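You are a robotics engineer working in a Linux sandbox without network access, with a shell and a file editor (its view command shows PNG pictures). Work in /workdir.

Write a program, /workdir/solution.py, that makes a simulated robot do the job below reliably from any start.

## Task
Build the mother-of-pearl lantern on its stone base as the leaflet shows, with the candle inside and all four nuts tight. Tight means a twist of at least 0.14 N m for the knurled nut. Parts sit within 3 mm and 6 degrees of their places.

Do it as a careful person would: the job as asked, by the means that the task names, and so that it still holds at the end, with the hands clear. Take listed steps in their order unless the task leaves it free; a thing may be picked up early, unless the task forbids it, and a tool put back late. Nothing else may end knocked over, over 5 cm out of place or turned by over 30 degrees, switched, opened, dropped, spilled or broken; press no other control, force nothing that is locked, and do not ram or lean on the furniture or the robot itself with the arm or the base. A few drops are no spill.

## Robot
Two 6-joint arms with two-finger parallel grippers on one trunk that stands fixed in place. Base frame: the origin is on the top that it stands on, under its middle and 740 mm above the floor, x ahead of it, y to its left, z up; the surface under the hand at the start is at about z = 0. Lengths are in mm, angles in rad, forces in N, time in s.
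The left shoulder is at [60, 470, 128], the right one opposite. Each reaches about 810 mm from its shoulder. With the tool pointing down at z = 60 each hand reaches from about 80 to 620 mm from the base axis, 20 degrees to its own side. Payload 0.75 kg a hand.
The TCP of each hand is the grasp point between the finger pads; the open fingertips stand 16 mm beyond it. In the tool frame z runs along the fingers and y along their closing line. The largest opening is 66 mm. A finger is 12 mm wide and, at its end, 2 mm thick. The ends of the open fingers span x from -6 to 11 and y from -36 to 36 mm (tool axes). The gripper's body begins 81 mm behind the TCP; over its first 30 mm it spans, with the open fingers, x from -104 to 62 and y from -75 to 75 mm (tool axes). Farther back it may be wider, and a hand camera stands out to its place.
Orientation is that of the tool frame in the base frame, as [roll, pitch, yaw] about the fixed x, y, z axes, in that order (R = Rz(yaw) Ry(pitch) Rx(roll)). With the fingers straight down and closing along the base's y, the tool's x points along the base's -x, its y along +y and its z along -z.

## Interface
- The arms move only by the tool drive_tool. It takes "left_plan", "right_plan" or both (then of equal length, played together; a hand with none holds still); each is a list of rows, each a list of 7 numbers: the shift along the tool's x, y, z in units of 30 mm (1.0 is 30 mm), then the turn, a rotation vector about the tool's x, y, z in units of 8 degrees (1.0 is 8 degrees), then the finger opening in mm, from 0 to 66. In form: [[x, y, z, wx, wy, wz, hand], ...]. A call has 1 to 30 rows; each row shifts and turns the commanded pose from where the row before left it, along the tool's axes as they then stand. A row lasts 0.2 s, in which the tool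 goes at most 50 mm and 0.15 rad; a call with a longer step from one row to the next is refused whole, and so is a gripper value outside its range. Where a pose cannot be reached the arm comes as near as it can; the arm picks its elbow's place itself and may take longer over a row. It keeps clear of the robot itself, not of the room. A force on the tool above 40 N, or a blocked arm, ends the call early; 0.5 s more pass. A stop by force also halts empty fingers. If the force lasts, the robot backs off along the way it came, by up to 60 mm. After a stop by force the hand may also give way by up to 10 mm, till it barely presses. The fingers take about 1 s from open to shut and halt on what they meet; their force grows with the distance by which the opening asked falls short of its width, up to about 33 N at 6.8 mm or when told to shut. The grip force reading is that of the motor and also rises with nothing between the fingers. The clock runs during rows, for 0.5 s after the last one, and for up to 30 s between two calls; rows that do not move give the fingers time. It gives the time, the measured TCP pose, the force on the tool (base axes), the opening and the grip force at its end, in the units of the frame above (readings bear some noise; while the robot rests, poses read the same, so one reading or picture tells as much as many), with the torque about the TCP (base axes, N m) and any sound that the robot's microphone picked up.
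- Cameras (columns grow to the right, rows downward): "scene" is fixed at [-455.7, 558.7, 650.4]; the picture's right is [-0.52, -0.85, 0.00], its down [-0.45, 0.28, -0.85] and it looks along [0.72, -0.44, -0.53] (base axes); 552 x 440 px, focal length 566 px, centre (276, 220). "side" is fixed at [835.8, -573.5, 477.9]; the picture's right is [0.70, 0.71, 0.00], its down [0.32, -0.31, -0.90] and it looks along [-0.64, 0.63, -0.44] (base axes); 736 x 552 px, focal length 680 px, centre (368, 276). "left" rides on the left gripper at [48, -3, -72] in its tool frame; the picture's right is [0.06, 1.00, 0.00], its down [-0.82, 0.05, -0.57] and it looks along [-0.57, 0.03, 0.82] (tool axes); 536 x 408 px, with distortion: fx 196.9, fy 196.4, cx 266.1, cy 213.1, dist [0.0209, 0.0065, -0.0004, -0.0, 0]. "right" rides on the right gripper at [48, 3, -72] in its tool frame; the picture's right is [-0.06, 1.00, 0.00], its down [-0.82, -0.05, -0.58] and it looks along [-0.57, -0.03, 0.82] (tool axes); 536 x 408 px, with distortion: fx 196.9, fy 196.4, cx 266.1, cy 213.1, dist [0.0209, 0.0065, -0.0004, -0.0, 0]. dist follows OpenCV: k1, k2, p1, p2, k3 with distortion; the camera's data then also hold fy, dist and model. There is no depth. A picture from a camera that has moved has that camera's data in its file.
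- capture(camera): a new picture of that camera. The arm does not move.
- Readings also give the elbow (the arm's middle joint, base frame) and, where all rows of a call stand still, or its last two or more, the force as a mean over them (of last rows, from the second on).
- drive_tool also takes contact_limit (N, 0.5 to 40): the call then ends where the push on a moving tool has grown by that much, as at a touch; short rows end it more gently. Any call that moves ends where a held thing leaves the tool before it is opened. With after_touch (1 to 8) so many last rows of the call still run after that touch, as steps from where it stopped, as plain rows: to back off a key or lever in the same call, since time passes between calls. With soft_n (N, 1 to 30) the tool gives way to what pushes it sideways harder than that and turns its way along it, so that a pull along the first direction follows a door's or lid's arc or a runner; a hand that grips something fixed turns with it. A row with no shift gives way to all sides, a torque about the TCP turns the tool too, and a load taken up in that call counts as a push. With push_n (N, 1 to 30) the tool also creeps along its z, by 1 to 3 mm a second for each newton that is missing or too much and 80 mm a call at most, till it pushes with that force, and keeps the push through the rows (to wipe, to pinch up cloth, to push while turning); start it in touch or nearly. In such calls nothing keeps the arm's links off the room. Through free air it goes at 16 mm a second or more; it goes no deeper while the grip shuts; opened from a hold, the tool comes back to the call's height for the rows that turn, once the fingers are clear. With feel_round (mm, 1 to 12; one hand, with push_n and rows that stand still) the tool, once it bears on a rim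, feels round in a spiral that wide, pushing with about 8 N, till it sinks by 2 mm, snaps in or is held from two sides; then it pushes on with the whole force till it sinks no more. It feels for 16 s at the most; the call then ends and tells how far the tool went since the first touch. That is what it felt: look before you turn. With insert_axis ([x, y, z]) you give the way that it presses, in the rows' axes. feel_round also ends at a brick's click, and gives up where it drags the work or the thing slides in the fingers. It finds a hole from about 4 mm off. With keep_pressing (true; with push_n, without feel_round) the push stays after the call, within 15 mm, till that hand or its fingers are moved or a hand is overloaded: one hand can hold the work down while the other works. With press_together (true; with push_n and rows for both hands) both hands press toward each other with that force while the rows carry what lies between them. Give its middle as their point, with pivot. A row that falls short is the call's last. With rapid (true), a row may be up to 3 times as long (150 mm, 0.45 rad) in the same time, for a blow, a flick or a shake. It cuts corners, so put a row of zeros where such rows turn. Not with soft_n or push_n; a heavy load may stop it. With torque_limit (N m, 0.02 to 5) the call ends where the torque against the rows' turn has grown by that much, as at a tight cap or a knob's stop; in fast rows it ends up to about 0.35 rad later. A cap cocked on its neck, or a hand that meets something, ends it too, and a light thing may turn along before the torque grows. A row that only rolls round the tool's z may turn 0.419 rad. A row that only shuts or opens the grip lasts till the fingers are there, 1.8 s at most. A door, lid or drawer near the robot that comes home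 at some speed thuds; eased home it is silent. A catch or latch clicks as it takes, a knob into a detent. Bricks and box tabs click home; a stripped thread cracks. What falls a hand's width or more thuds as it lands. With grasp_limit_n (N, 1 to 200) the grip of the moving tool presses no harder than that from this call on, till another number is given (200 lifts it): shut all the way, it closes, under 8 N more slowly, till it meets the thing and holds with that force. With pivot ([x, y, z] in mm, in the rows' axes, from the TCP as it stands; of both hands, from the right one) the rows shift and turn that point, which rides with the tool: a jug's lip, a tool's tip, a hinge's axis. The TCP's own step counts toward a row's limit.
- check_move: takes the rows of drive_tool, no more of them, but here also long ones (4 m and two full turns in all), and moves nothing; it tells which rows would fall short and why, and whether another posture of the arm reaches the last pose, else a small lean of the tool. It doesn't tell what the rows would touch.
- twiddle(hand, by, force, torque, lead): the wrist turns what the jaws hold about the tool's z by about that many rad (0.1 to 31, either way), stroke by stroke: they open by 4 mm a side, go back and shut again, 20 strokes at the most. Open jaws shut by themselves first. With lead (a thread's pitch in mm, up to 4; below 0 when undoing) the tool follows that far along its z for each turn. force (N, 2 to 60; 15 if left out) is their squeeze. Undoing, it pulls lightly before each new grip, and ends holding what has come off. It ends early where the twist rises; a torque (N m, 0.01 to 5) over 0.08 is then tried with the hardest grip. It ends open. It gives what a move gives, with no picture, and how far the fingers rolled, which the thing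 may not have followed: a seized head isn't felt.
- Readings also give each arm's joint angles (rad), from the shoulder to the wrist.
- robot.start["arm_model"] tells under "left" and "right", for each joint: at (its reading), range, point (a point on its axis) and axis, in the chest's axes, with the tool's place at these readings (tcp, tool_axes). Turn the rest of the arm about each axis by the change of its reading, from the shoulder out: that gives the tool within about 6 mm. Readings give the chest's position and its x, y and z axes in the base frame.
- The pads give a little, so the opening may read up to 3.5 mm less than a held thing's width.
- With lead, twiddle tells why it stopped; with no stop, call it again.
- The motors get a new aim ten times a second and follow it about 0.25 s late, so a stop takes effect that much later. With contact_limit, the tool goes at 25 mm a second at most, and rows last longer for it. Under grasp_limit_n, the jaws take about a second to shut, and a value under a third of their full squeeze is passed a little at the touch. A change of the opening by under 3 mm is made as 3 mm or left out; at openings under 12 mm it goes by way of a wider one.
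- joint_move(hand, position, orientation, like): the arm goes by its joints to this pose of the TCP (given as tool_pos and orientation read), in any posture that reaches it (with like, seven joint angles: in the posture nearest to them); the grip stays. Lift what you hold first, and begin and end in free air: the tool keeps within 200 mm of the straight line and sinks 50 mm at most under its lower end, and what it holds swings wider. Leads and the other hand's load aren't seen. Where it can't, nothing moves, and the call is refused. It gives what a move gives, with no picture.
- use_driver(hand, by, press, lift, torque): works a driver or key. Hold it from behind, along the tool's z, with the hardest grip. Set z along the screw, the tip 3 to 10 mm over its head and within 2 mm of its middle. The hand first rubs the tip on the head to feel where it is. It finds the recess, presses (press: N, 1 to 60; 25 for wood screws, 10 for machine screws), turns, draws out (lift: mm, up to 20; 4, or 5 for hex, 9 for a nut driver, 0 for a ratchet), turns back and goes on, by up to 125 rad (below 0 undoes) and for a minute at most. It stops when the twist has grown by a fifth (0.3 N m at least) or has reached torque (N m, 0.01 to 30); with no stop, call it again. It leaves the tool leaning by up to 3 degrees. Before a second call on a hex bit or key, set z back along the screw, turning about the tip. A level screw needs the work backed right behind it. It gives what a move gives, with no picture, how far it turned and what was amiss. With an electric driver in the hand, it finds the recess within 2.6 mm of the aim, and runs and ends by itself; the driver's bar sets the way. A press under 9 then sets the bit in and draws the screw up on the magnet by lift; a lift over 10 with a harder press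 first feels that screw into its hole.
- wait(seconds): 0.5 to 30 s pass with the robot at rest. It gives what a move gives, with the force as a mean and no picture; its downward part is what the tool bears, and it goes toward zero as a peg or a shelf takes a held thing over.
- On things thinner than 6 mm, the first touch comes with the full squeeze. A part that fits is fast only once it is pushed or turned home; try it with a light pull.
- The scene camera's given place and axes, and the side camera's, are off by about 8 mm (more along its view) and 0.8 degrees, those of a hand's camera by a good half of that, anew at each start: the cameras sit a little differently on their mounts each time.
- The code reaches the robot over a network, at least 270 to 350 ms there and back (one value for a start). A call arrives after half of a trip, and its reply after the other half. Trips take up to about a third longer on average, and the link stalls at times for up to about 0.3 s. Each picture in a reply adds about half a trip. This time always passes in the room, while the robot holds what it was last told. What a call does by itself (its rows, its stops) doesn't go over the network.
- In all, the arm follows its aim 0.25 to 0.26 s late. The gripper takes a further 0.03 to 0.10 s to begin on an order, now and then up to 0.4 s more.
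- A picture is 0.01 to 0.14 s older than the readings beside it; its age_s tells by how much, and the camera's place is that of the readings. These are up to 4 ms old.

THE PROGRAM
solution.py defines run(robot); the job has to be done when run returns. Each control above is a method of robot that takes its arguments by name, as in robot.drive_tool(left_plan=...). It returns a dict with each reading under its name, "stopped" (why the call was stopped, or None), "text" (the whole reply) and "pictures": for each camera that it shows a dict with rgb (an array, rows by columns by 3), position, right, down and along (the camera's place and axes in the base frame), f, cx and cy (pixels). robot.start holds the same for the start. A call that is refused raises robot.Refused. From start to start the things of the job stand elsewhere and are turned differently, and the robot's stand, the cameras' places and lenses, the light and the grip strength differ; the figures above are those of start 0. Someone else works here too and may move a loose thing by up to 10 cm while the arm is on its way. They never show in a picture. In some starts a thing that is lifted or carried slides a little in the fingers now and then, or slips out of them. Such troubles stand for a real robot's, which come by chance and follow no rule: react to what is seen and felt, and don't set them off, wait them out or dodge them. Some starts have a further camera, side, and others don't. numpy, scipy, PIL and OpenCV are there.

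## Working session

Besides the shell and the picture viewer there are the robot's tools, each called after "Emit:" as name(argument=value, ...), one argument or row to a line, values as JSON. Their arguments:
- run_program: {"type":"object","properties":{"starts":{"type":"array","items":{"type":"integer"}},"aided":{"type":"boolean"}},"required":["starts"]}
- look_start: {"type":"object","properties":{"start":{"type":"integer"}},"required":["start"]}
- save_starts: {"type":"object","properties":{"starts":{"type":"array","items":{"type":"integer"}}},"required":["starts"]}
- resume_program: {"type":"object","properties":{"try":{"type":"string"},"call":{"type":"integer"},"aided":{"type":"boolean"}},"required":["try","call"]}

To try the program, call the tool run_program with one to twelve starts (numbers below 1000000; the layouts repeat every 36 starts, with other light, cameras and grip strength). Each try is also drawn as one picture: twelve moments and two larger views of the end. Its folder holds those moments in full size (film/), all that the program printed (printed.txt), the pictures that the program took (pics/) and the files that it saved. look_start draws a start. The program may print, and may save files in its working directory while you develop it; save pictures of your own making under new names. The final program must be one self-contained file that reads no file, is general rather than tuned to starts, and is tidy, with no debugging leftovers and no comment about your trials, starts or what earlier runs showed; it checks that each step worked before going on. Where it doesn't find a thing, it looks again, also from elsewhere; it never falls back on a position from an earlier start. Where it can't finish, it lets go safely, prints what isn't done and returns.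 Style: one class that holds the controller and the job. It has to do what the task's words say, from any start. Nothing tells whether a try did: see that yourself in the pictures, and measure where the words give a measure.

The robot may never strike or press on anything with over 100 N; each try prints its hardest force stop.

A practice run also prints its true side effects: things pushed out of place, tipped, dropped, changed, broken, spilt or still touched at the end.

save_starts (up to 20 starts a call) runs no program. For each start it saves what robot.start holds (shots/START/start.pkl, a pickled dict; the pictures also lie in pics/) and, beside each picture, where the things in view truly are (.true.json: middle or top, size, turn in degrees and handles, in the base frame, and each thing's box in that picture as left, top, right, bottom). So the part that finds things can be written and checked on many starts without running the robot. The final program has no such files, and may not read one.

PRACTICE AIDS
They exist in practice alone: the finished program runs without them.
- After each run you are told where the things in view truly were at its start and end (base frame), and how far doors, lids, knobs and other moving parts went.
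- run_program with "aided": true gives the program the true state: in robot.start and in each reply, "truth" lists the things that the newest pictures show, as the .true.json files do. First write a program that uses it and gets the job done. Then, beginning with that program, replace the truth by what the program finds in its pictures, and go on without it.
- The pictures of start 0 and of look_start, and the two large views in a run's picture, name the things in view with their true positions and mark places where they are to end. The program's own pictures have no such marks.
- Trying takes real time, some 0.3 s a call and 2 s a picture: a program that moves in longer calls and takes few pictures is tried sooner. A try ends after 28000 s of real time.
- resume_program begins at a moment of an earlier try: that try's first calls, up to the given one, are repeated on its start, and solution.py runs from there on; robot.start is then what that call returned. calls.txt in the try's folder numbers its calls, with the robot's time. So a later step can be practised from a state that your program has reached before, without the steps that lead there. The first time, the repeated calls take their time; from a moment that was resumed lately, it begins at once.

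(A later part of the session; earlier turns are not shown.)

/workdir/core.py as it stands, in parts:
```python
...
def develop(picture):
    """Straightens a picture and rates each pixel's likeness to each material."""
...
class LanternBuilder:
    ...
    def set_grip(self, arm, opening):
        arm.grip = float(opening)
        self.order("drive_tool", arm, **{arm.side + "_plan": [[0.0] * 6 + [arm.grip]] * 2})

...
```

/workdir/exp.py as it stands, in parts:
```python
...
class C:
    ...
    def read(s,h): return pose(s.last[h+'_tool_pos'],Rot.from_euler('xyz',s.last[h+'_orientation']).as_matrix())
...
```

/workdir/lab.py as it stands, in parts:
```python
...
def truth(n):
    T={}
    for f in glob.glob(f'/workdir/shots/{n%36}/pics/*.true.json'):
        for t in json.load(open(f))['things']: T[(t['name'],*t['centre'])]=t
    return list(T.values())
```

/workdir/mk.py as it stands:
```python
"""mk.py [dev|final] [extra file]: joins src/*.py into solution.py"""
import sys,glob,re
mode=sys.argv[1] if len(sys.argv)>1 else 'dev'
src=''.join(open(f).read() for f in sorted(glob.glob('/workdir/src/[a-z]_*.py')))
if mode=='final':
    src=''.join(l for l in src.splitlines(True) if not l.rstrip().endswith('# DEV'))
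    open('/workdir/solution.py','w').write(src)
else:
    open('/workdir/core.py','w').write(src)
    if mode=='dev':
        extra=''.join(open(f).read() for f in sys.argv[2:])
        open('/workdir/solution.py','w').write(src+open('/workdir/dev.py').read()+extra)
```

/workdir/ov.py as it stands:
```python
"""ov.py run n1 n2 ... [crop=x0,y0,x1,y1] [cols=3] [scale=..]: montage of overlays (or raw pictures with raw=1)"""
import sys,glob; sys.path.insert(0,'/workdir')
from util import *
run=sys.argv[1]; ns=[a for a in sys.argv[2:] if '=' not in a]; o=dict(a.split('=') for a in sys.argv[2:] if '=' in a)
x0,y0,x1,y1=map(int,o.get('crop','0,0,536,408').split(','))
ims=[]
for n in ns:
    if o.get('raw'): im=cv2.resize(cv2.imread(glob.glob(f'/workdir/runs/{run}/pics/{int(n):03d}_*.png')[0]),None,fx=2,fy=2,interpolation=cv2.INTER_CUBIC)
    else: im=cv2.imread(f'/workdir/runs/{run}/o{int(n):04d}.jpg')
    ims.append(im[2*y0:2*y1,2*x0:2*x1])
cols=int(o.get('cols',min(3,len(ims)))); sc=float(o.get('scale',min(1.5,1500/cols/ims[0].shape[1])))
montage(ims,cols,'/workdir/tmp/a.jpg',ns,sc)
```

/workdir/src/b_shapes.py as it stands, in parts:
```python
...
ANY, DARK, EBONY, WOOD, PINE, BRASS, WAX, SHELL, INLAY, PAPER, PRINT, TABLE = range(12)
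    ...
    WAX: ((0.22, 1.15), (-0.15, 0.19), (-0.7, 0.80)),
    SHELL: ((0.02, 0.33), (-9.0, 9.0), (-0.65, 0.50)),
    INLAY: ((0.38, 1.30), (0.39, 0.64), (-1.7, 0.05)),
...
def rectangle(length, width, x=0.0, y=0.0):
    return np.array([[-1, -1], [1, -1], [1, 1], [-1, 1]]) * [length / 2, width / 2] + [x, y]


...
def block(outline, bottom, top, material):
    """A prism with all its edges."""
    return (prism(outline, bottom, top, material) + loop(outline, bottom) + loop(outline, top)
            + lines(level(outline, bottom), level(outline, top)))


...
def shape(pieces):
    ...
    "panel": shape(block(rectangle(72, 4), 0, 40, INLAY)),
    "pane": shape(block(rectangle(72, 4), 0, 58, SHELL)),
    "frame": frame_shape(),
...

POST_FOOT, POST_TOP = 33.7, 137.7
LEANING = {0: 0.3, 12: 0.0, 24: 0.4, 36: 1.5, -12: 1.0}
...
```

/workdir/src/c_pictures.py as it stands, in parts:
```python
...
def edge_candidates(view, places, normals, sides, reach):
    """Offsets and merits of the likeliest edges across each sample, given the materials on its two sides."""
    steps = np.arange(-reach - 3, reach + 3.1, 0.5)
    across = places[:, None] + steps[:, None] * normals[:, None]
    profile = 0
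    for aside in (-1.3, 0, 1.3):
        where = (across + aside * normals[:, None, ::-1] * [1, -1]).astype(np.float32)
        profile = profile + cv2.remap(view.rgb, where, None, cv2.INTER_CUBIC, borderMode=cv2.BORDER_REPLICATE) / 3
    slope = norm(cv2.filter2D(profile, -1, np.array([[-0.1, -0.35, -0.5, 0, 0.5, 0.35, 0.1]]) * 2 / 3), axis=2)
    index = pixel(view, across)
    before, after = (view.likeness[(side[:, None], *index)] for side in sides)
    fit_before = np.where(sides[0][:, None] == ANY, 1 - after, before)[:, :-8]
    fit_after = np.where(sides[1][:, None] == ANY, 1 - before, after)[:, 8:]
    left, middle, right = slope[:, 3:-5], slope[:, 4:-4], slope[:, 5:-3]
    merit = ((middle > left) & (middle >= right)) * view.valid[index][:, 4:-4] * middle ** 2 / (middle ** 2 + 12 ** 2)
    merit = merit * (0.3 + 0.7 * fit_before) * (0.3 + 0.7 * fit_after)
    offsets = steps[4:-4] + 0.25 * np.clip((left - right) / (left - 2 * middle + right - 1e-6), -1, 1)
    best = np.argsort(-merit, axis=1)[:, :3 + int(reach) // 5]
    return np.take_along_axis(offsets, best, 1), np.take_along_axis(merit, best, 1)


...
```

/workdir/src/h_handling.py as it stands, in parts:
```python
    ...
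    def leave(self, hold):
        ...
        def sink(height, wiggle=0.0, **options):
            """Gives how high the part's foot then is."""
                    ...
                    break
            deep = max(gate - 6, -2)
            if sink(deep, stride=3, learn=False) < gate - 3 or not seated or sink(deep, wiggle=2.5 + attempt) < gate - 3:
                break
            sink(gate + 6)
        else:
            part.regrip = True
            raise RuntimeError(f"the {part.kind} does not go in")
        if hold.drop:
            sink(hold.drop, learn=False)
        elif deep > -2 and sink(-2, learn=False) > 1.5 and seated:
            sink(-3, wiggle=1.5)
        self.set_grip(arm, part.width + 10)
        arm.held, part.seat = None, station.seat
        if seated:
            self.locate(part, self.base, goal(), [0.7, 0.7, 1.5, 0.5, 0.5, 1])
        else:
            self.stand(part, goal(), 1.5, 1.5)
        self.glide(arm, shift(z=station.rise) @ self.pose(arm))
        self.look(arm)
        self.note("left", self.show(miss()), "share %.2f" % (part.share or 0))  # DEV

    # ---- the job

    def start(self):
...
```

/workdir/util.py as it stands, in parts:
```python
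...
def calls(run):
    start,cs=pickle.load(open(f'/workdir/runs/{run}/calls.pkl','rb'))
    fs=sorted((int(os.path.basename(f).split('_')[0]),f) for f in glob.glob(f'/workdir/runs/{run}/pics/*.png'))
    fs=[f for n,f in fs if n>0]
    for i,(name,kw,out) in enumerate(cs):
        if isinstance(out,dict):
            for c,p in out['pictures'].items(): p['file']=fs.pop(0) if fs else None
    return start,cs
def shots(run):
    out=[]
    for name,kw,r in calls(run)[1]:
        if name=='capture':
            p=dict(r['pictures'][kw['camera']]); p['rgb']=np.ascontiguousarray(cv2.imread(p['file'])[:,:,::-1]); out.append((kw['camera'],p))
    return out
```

View /workdir/runs/012_start0/film.png

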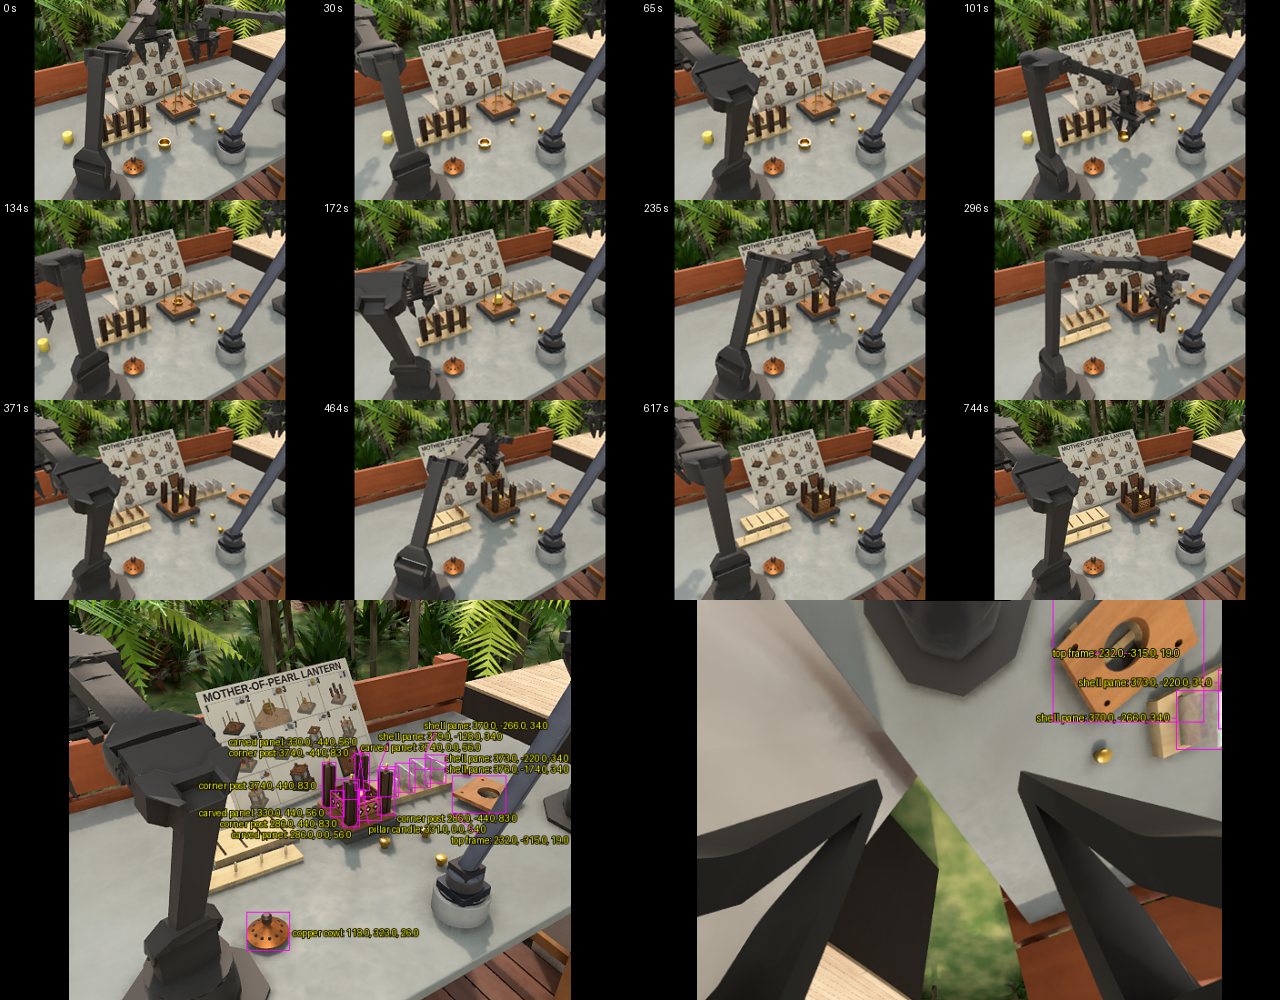

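```bash
cd /workdir && ls runs/012_start0 | grep -v '^o0\|^ck' ; ls runs/010_start0 | grep -v '^o0\|^ck'; grep -v discover runs/012_start7/printed.txt | cut -c1-150 | sed -n '1,200p' | grep -v "take miss\|gripped" | tail -75; python ov.py 012_start0 275 259 cols=2 scale=0.7
```

```text
calls.pkl
calls.txt
film
film.png
moves.pkl
pics
printed.txt
solution.py
calls.pkl
calls.txt
film
film.png
moves.pkl
pics
printed.txt
solution.py
 206   to -2.0: (-1.2 0.3 -0.7 | -0.0 1.0 0.3) share 0.31
 209 left (-0.4 0.4 -1.7 | 0.2 -0.3 -0.2) share 0.29
 209 TAKE panel 4 left tilt 24 [307. 243.   5.] seat None q [-0.93 -0.    2.29  0.51  0.7  -1.44] cost 0.3 drop 0
 217 held (-2.0 0.0 -0.4 | -0.1 0.5 -0.1) share 0.66
 217 LEAVE panel 4 left tilt 25 [  60. -140.    0.] seat None q [-1.55  0.7   1.18 -0.05  0.83 -0.01] cost 0.0 drop 0
 221   to 4.0: (1.5 1.7 6.2 | 0.2 -0.3 -0.4) share 0.61
 223   to -2.0: (0.0 1.3 0.1 | -0.0 0.1 -0.1) share 0.61
 226 left (-0.7 1.2 0.0 | 0.0 0.0 0.1) share 0.73
 226 TAKE panel 4 right tilt -6 [  61. -139.    0.] seat None q [1.56 0.17 2.02 0.02 1.06 0.04] cost 0.0 drop 0
 238 held (2.4 -0.0 -0.4 | -0.0 0.6 0.3) share 0.58
 238 LEAVE panel 4 right tilt -5 [ 286. -100.   36.] seat 1 q [ 1.04  0.4   1.53 -0.03  1.3  -0.46] cost 4.3 drop 6
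 242   to 105.9: (1.4 0.7 106.3 | -0.1 0.4 -0.2) share 0.44
 244   to 105.9: (0.5 0.1 105.6 | -0.0 0.7 -0.1) share 0.49
 246   to 95.9: (0.4 0.2 100.1 | -0.4 0.2 -0.1) share 0.46
 248   wiggle 95.9: (-1.0 1.5 96.2 | -0.0 0.6 0.1) share 0.46
 250   to 6.0: (-1.5 0.3 5.6 | 0.2 0.8 0.2) share 0.23
 253 left (0.0 0.1 -0.1 | -0.0 -0.0 -0.1) share 0.69
 253 TAKE panel 3 left tilt 0 [310. 197.   5.] seat None q [-0.8   0.19  1.95 -0.06  0.99 -0.91] cost 0.1 drop 0
 261 held (0.2 -0.0 -1.1 | 0.0 0.1 -0.1) share 0.68
 261 LEAVE panel 3 left tilt 0 [180. -80.   0.] seat None q [-1.34  0.85  0.84 -0.04  1.45  0.2 ] cost 0.0 drop 0
 265   to 4.0: (2.3 -0.0 7.3 | 0.2 -0.2 0.0) share 0.64
 267   to -2.0: (1.5 1.1 1.0 | 0.1 -0.2 -0.0) share 0.65
 270 left (1.4 1.6 0.0 | 0.0 0.0 -0.4) share 0.55
 270 TAKE panel 3 right tilt -6 [182. -81.   0.] seat None q [ 1.28  0.38  1.7  -0.01  1.17 -0.22] cost 0.0 drop 0
 279 held (0.3 -0.0 -0.1 | -0.0 0.1 0.2) share 0.62
 279 LEAVE panel 3 right tilt -6 [ 330. -144.   36.] seat 2 q [0.83 0.36 1.6  0.1  1.26 0.86] cost 3.7 drop 4
 283   to 105.9: (-2.5 0.5 104.9 | -0.1 1.7 -0.1) share 0.42
 285   to 105.9: (-0.0 0.6 105.5 | -0.0 0.2 -0.0) share 0.45
 287   to 95.9: (-1.0 0.3 95.7 | 0.0 0.2 -0.1) share 0.42
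 289   to 4.0: (0.0 -0.4 3.6 | 0.3 -0.1 -0.0) share 0.30
 292 left (0.0 -0.4 -0.1 | 0.1 -0.0 -0.3) share 0.62
 292 TAKE panel 2 left tilt 0 [314. 153.   5.] seat None q [-0.87  0.3   1.79 -0.05  1.06 -0.98] cost 0.1 drop 0
 300 held (-0.7 -0.0 -0.7 | -0.1 -0.1 -0.0) share 0.72
 300 LEAVE panel 2 left tilt -0 [180. -80.   0.] seat None q [-1.34  0.85  0.84 -0.05  1.45  0.21] cost 0.0 drop 0
 304   to 4.0: (0.1 0.6 4.4 | -0.1 -0.2 0.1) share 0.67
 306   to -2.0: (1.1 0.6 -0.6 | -0.1 -0.2 0.0) share 0.66
 309 left (0.8 0.6 0.0 | 0.0 0.0 -0.0) share 0.52
 309 TAKE panel 2 right tilt -6 [181. -81.   0.] seat None q [ 1.28  0.38  1.7  -0.01  1.17 -0.22] cost 0.0 drop 0
 318 held (-0.3 -0.0 -1.0 | -0.0 0.2 0.2) share 0.62
 318 LEAVE panel 2 right tilt -6 [331. -56.  36.] seat 0 q [0.95 0.59 1.22 0.11 1.4  0.99] cost 4.1 drop 6
 322   to 105.9: (0.1 -0.3 106.7 | 0.2 0.5 -0.1) share 0.39
 324   to 95.9: (-1.5 0.2 96.7 | 0.2 0.8 -0.2) share 0.35
 326   to 6.0: (-0.1 -0.2 7.8 | 0.1 0.6 -0.0) share 0.26
 329 left (0.0 0.0 -0.2 | 0.0 -0.0 0.1) share 0.70
 329 TAKE panel 1 left tilt 0 [318. 107.   5.] seat None q [-0.93  0.41  1.61 -0.04  1.13 -1.05] cost 0.1 drop 0
 337 held (-0.4 -0.0 -1.0 | -0.1 -0.1 -0.1) share 0.70
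 337 LEAVE panel 1 left tilt -0 [180. -80.   0.] seat None q [-1.34  0.85  0.84 -0.05  1.45  0.21] cost 0.0 drop 0
 341   to 4.0: (0.5 -1.0 3.6 | -0.1 -0.0 -0.1) share 0.67
 343   to -2.0: (0.1 1.5 -0.9 | -0.1 -0.2 0.1) share 0.66
 346 left (-0.1 2.5 0.0 | 0.0 0.0 0.2) share 0.36
 346 TAKE panel 1 right tilt -6 [182. -80.   0.] seat None q [ 1.27  0.38  1.69 -0.01  1.18 -0.23] cost 0.0 drop 0
 355 held (0.4 0.4 14.0 | -0.5 -12.1 0.6) share 0.32
 355 LEAVE panel 1 right tilt -18 [ 100. -120.    0.] seat None q [ 1.47  0.35  1.73 -0.02  1.38 -0.04] cost 0.0 drop 0
 359   to 4.0: (2.8 0.1 4.3 | 0.2 -0.3 0.3) share 0.04
 361   to -2.0: (3.0 0.8 -1.4 | 0.1 -0.4 0.2) share 0.04
 364 left (0.0 0.0 0.0 | 0.0 0.0 0.0) share 0.01
 364 TAKE panel 1 right tilt -6 [ 100. -120.    0.] seat None q [ 1.46  0.23  1.94  0.01  1.09 -0.05] cost 0.0 drop 0
 368 TROUBLE the panel was not where it had been
 368 TAKE panel 1 right tilt -6 [180. -85.   0.] seat None q [ 1.28  0.37  1.71 -0.01  1.17 -0.2 ] cost 0.0 drop 0
 372 TROUBLE the panel was not where it had been
 372 TROUBLE no hand can bring a panel to its place
 372 TROUBLE no hand can bring a panel to its place
y", line 1282, in run
    builder.build()
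    ~~~~~~~~~~~~~^^
  File "solution.py", line 1271, in build
    self.advance(loose)
    ~~~~~~~~~~~~^^^^^^^
  File "solution.py", line 1261, in advance
    move = self.plan(known[0], takes)
  File "solution.py", line 1139, in plan
    raise RuntimeError(f"no hand can bring a {part.kind} to its place")
RuntimeError: no hand can bring a panel to its place

calls 372 cpu 57                                                                                                                                      
```

View /workdir/tmp/a.jpg

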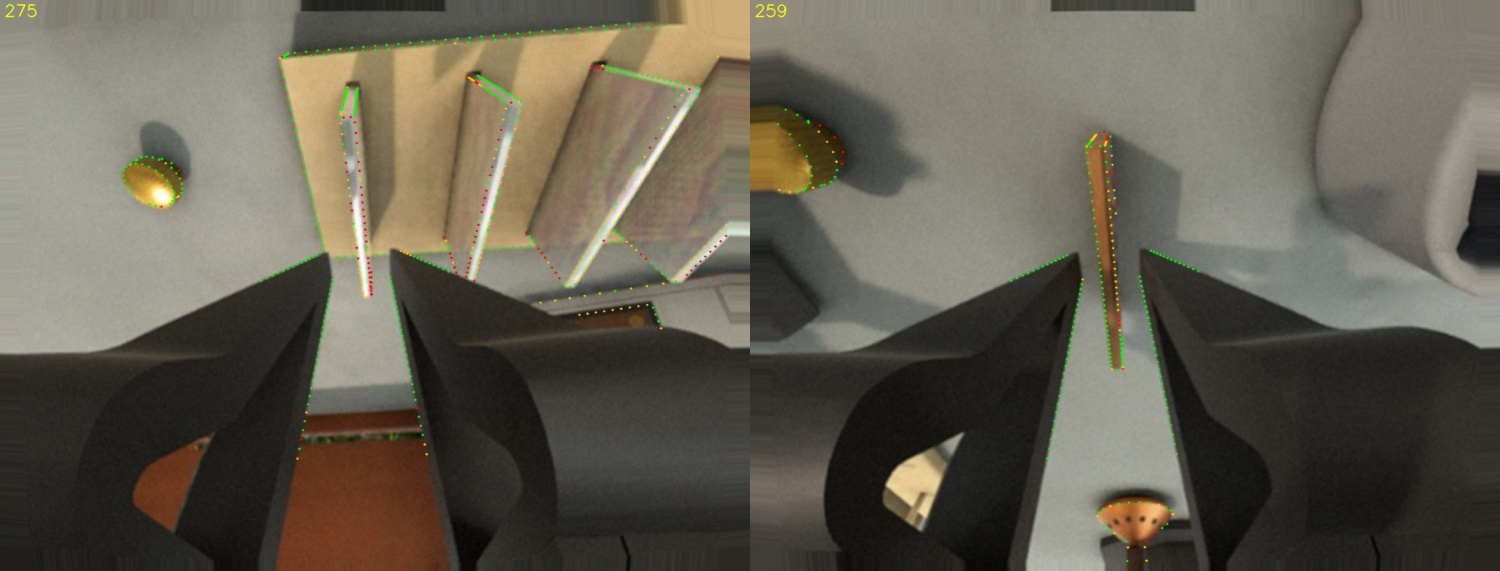

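```bash
cd /workdir && grep -v discover runs/012_start7/printed.txt | cut -c1-150 | sed -n '1,200p' | awk '$1>=346 && $1<=356'; python ov.py 012_start7 343 346 350 352 355 359 cols=3 crop=130,50,400,300
```

```text
 346 left (-0.1 2.5 0.0 | 0.0 0.0 0.2) share 0.36
 346 TAKE panel 1 right tilt -6 [182. -80.   0.] seat None q [ 1.27  0.38  1.69 -0.01  1.18 -0.23] cost 0.0 drop 0
 352 take miss [-1.4  0.7  0. ] [-0.2 -0.3 -0.4] share 0.37
 353 gripped 0.0 of 4.0 25.8
 355 held (0.4 0.4 14.0 | -0.5 -12.1 0.6) share 0.32
 355 LEAVE panel 1 right tilt -18 [ 100. -120.    0.] seat None q [ 1.47  0.35  1.73 -0.02  1.38 -0.04] cost 0.0 drop 0
```

View /workdir/tmp/a.jpg

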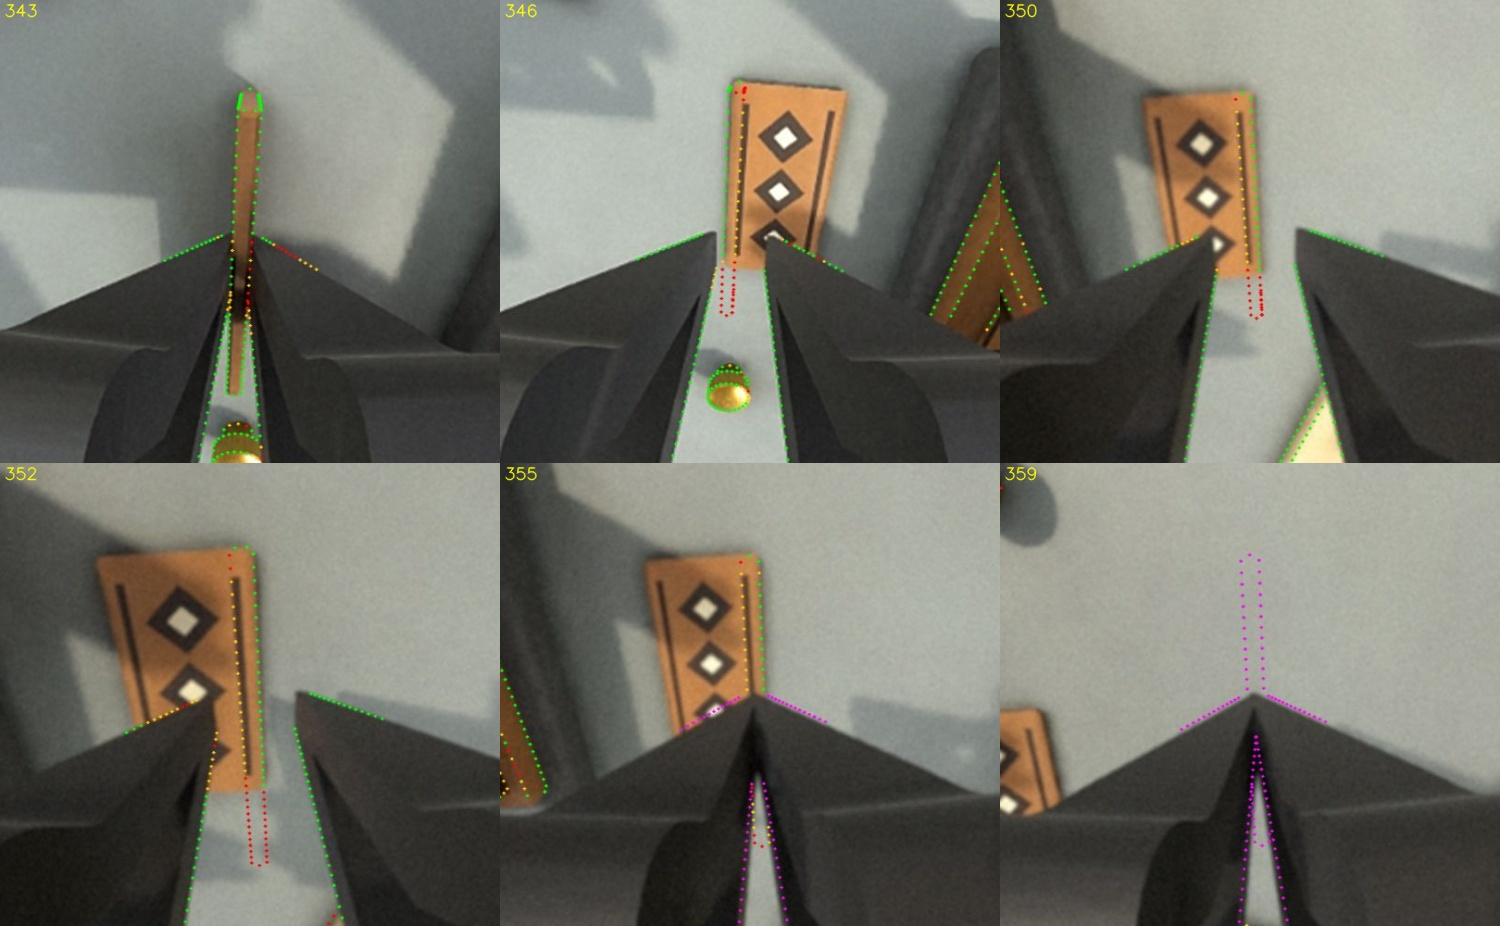

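```bash
cd /workdir && cat lab.py util.py; python ov.py 012_start0 275 317 cols=2 crop=220,20,400,230 scale=2; ls runs/012_start0/o03*
```

```text
import os; os.environ['OPENBLAS_NUM_THREADS']='1'
import sys; sys.path.insert(0,'/workdir')
import types
core=types.ModuleType('core'); sys.modules['core']=core
exec(compile(open('/workdir/core.py').read(),'/workdir/core.py','exec'),core.__dict__); exec(compile(open('/workdir/dev.py').read(),'/workdir/dev.py','exec'),core.__dict__)
from core import *
import time,pickle,glob,json
from util import *
class Lab(LanternBuilder):
    def __init__(s,start): super().__init__(Record(start=start,n0=0,calls=[]))
    def view(s,side,pic,opening=66):
        arm=s.arms[side]; v=develop(pic); v.arm=arm
        v.joints=joints_for(side,camera_pose(pic)@inv(arm.mount)); v.opening=opening; s.revisit(v); return v
    def keep(s,view): pass
    def checkpoint(s,kind): pass
def overlay(view,scale=2):
    im=cv2.resize(np.clip(view.rgb[:,:,::-1],0,255).astype(np.uint8),None,fx=scale,fy=scale,interpolation=cv2.INTER_CUBIC)
    for places,support,share in getattr(view,'marks',{}).values():
        for (u,v),g in zip(places,support):
            col=(255,0,255) if share<0.25 else (0,255,0) if g>0.3 else (0,200,255) if g>0.1 else (0,0,255)
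            cv2.circle(im,(int(((u+.5)*scale-.5)*16),int(((v+.5)*scale-.5)*16)),18,col,-1,cv2.LINE_AA,4)
    return im
def start_of(n): return pickle.load(open(f'/workdir/shots/{n}/start.pkl','rb'))
def truth(n):
    T={}
    for f in glob.glob(f'/workdir/shots/{n%36}/pics/*.true.json'):
        for t in json.load(open(f))['things']: T[(t['name'],*t['centre'])]=t
    return list(T.values())
import pickle, cv2, numpy as np
def load(run): return pickle.load(open(f'/workdir/runs/{run}/log.pkl','rb'))
def pics(run): return [e for e in load(run) if e['kind']=='pic']
def bgr(e): return np.ascontiguousarray(e['pic']['rgb'][:,:,::-1])
def montage(ims,cols,out,labels=None,scale=1):
    ims=[i.copy() for i in ims]
    if scale!=1: ims=[cv2.resize(i,None,fx=scale,fy=scale,interpolation=cv2.INTER_CUBIC if scale>1 else cv2.INTER_AREA) for i in ims]
    H=max(i.shape[0] for i in ims); W=max(i.shape[1] for i in ims)
    ims=[cv2.copyMakeBorder(i,0,H-i.shape[0],0,W-i.shape[1],cv2.BORDER_CONSTANT) for i in ims]
    if labels is not None:
        for i,l in zip(ims,labels): cv2.putText(i,str(l),(4,16),0,0.55,(0,255,255),1,cv2.LINE_AA)
    while len(ims)%cols: ims.append(np.zeros_like(ims[0]))
    cv2.imwrite(out,np.vstack([np.hstack(ims[r:r+cols]) for r in range(0,len(ims),cols)]))
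import glob,os
def calls(run):
    start,cs=pickle.load(open(f'/workdir/runs/{run}/calls.pkl','rb'))
    fs=sorted((int(os.path.basename(f).split('_')[0]),f) for f in glob.glob(f'/workdir/runs/{run}/pics/*.png'))
    fs=[f for n,f in fs if n>0]
    for i,(name,kw,out) in enumerate(cs):
        if isinstance(out,dict):
            for c,p in out['pictures'].items(): p['file']=fs.pop(0) if fs else None
    return start,cs
def shots(run):
    out=[]
    for name,kw,r in calls(run)[1]:
        if name=='capture':
            p=dict(r['pictures'][kw['camera']]); p['rgb']=np.ascontiguousarray(cv2.imread(p['file'])[:,:,::-1]); out.append((kw['camera'],p))
    return out
runs/012_start0/o0301.jpg
runs/012_start0/o0303.jpg
runs/012_start0/o0305.jpg
runs/012_start0/o0307.jpg
runs/012_start0/o0309.jpg
runs/012_start0/o0311.jpg
runs/012_start0/o0313.jpg
runs/012_start0/o0315.jpg
runs/012_start0/o0317.jpg
runs/012_start0/o0319.jpg
runs/012_start0/o0321.jpg
runs/012_start0/o0323.jpg
runs/012_start0/o0326.jpg
runs/012_start0/o0328.jpg
runs/012_start0/o0330.jpg
runs/012_start0/o0332.jpg
runs/012_start0/o0334.jpg
runs/012_start0/o0336.jpg
runs/012_start0/o0338.jpg
runs/012_start0/o0340.jpg
runs/012_start0/o0343.jpg
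runs/012_start0/o0345.jpg
runs/012_start0/o0347.jpg
runs/012_start0/o0349.jpg
runs/012_start0/o0351.jpg
runs/012_start0/o0353.jpg
runs/012_start0/o0355.jpg
runs/012_start0/o0357.jpg
```

View /workdir/tmp/a.jpg

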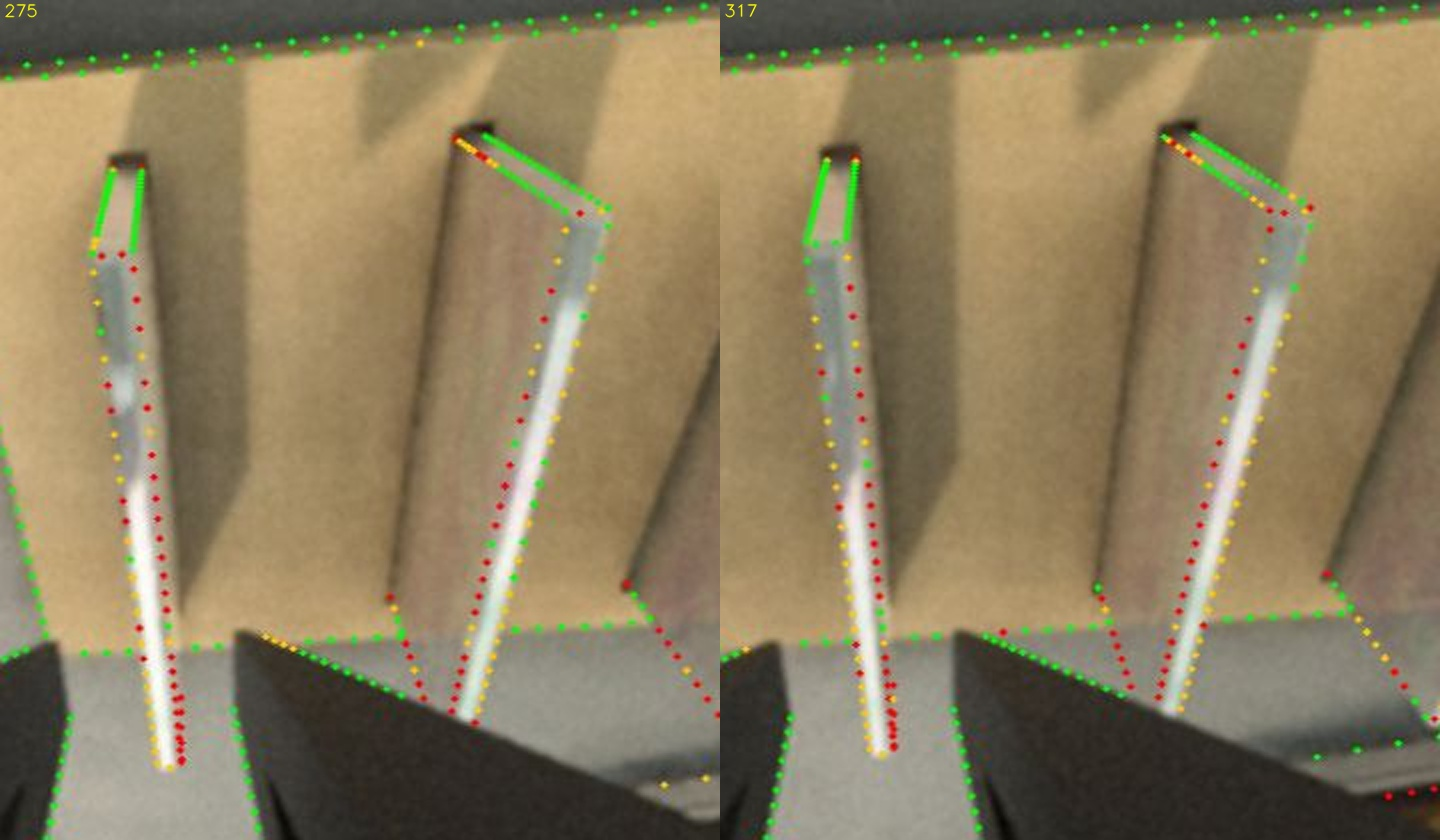

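```bash
cd /workdir && python - <<'E'
from lab import *
seen=set()
for t in truth(0):
    if t['name'] not in seen: seen.add(t['name']); print({k:v for k,v in t.items() if k!='box'})
im=cv2.imread('runs/012_start0/pics/'+sorted(os.listdir('runs/012_start0/pics'))[0]); print(sorted(os.listdir('runs/012_start0/pics'))[:12])
S=shots('012_start0'); st,cs=calls('012_start0')
caps=[i+1 for i,c in enumerate(cs) if c[0]=='capture']
side,p=S[caps.index(275)]
v=develop(p)
def tones(u,w):
    r,g,b=np.log(cv2.GaussianBlur(v.rgb,(0,0),0.7)[w,u]+8); return np.round([r-b,r-g,g],2)
print('table',tones(150,100),tones(200,200))
for row in (100,120,150,180,200):
    print(row); print(np.array([v.rgb[row,u] for u in range(240,270)]).astype(int).T)
E
```

```text
{'name': 'candle cup', 'centre': [158.0, 177.0, 10.0], 'size': [46.0, 46.0, 20.0], 'yaw': -43.0, 'tilt': 0, 'foot_top_z': [0.0, 20.0]}
{'name': 'pillar candle', 'centre': [370.0, 475.0, 20.0], 'size': [36.0, 36.0, 40.0], 'yaw': -20.0, 'tilt': 0, 'foot_top_z': [0.0, 40.0]}
{'name': 'corner post', 'centre': [293.0, 359.0, 64.0], 'size': [22.0, 22.0, 104.0], 'yaw': -91.0, 'tilt': 0, 'foot_top_z': [12.0, 116.0]}
{'name': 'carved panel', 'centre': [380.0, 304.0, 25.0], 'size': [72.0, 4.0, 40.0], 'yaw': 0.0, 'tilt': 0, 'foot_top_z': [5.0, 45.0]}
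{'name': 'shell pane', 'centre': [379.0, -128.0, 34.0], 'size': [72.0, 4.0, 58.0], 'yaw': -4.0, 'tilt': 0, 'foot_top_z': [5.0, 63.0]}
{'name': 'top frame', 'centre': [232.0, -315.0, 19.0], 'size': [120.0, 120.0, 10.0], 'yaw': -79.0, 'tilt': 0, 'foot_top_z': [14.0, 24.0]}
{'name': 'copper cowl', 'centre': [118.0, 323.0, 26.0], 'size': [72.0, 72.0, 51.0], 'yaw': 162.0, 'tilt': 0, 'foot_top_z': [0.0, 51.0]}
['000_left.json', '000_left.png', '000_right.json', '000_right.png', '000_scene.json', '000_scene.png', '000_side.json', '000_side.png', '006_left.json', '006_left.png', '009_left.json', '009_left.png']
table [0.08 0.   5.12] [0.18 0.05 4.03]
100
[[171 172 170 161 135 119 126 130 125 126 130 140 156 162 171 175 173 161 138 113  95  94  99 103 106 111 117 121 118 119]
 [149 148 147 142 122 114 128 134 131 133 138 148 159 162 165 161 157 146 123 100  84  86  89  93  96  98 103 106 105 105]
 [105 106 108 105  92  92 112 123 121 121 126 134 144 143 140 134 128 116  95  76  61  63  65  68  72  74  80  81  79  79]]
120
[[171 173 175 171 169 163 159 155 169 185 189 186 183 167 161 168 175 173 171 158 133 107 100 101 104 106 109 107 108 110]
 [148 148 149 145 145 143 145 148 166 183 189 189 187 171 164 166 168 164 160 146 121  97  89  90  90  93  97  94  95  98]
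 [104 106 107 105 104 107 115 127 155 178 184 183 177 158 147 147 145 139 132 119  95  74  65  66  69  71  72  69  71  73]]
150
[[183 183 180 180 179 175 175 181 177 173 158 153 198 241 252 249 237 204 180 174 174 164 146 120 101 101 102 103 105 103]
 [160 158 156 155 154 151 150 153 152 149 138 139 191 236 246 243 230 193 167 160 158 146 130 105  88  90  92  92  95  94]
 [114 114 112 112 112 109 108 112 109 112 111 120 180 231 241 236 223 187 157 142 135 121 104  82  65  65  67  68  70  68]]
180
[[206 208 211 208 208 205 204 204 206 202 202 200 203 197 195 209 233 245 247 237 209 185 198 215 211 202 194 196 201 205]
 [176 179 180 177 177 176 173 174 175 173 172 171 175 172 176 201 230 245 249 237 205 174 178 188 187 175 166 169 174 179]
 [128 129 131 131 128 127 126 126 128 126 126 126 130 130 143 180 218 239 244 229 193 156 150 152 143 130 122 123 129 131]]
200
[[169 167 168 170 170 167 168 168 169 168 166 163 166 166 164 164 165 171 199 227 237 228 208 185 172 167 168 161 163 168]
 [165 164 165 166 167 165 167 166 166 166 163 160 162 162 163 162 164 174 204 235 247 237 212 184 168 163 165 160 161 163]
 [153 150 151 152 155 153 153 153 154 151 148 146 149 151 151 150 150 159 191 222 235 224 198 170 155 149 152 147 148 151]]
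```

```bash
cd /workdir && python - <<'E'
import re
def sub(f,a,b,n=1):
    s=open(f).read(); assert s.count(a)>=1,(f,a); open(f,'w').write(s.replace(a,b) if n==0 else s.replace(a,b,n))
sub('src/b_shapes.py','POST_FOOT, POST_TOP = 33.7, 137.7','POST_FOOT, POST_TOP = 31.0, 135.0')
sub('src/b_shapes.py','SHELL: ((0.02, 0.33), (-9.0, 9.0), (-0.65, 0.50)),','SHELL: ((-0.14, 0.42), (-9.0, 9.0), (-0.75, 0.85)),')
sub('src/b_shapes.py','"pane": shape(block(rectangle(72, 4), 0, 58, SHELL)),','"pane": shape(block(rectangle(71.4, 3.1), 0, 58, SHELL)),')
sub('src/c_pictures.py','''    fit_before = np.where(sides[0][:, None] == ANY, 1 - after, before)[:, :-8]
    fit_after = np.where(sides[1][:, None] == ANY, 1 - before, after)[:, 8:]
''','''    unlike_table = (sides != SHELL)[:, :, None]
    fit_before = np.where(sides[0][:, None] == ANY, 1 - after * unlike_table[1], before)[:, :-8]
    fit_after = np.where(sides[1][:, None] == ANY, 1 - before * unlike_table[0], after)[:, 8:]
''')
sub('src/h_handling.py','''        if hold.drop:
            sink(hold.drop, learn=False)
        elif deep > -2 and sink(-2, learn=False) > 1.5 and seated:
            sink(-3, wiggle=1.5)
        self.set_grip(arm, part.width + 10)
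''','''        if hold.drop:
            sink(hold.drop, learn=False)
        elif seated and part.kind == "nut":
            self.tighten(arm)
        elif deep > -2 and sink(-2, learn=False) > 1.5 and seated:
            sink(-3, wiggle=1.5)
        self.set_grip(arm, min(part.width + (10 if seated else 30), 66))
''')
sub('src/h_handling.py','''    # ---- the job
''','''    def tighten(self, arm):
        raise RuntimeError("stopped before tightening")

    # ---- the job
''')
E
python mk.py dev; cat > sub.py <<'E'
def sub(f,a,b):
    f=f if '/' in f or f.endswith('.py') else __import__('glob').glob(f'/workdir/src/{f}_*.py')[0]
    s=open(f).read(); assert s.count(a)==1,(f,s.count(a),a); open(f,'w').write(s.replace(a,b))
E
```

```text
(no output)
```

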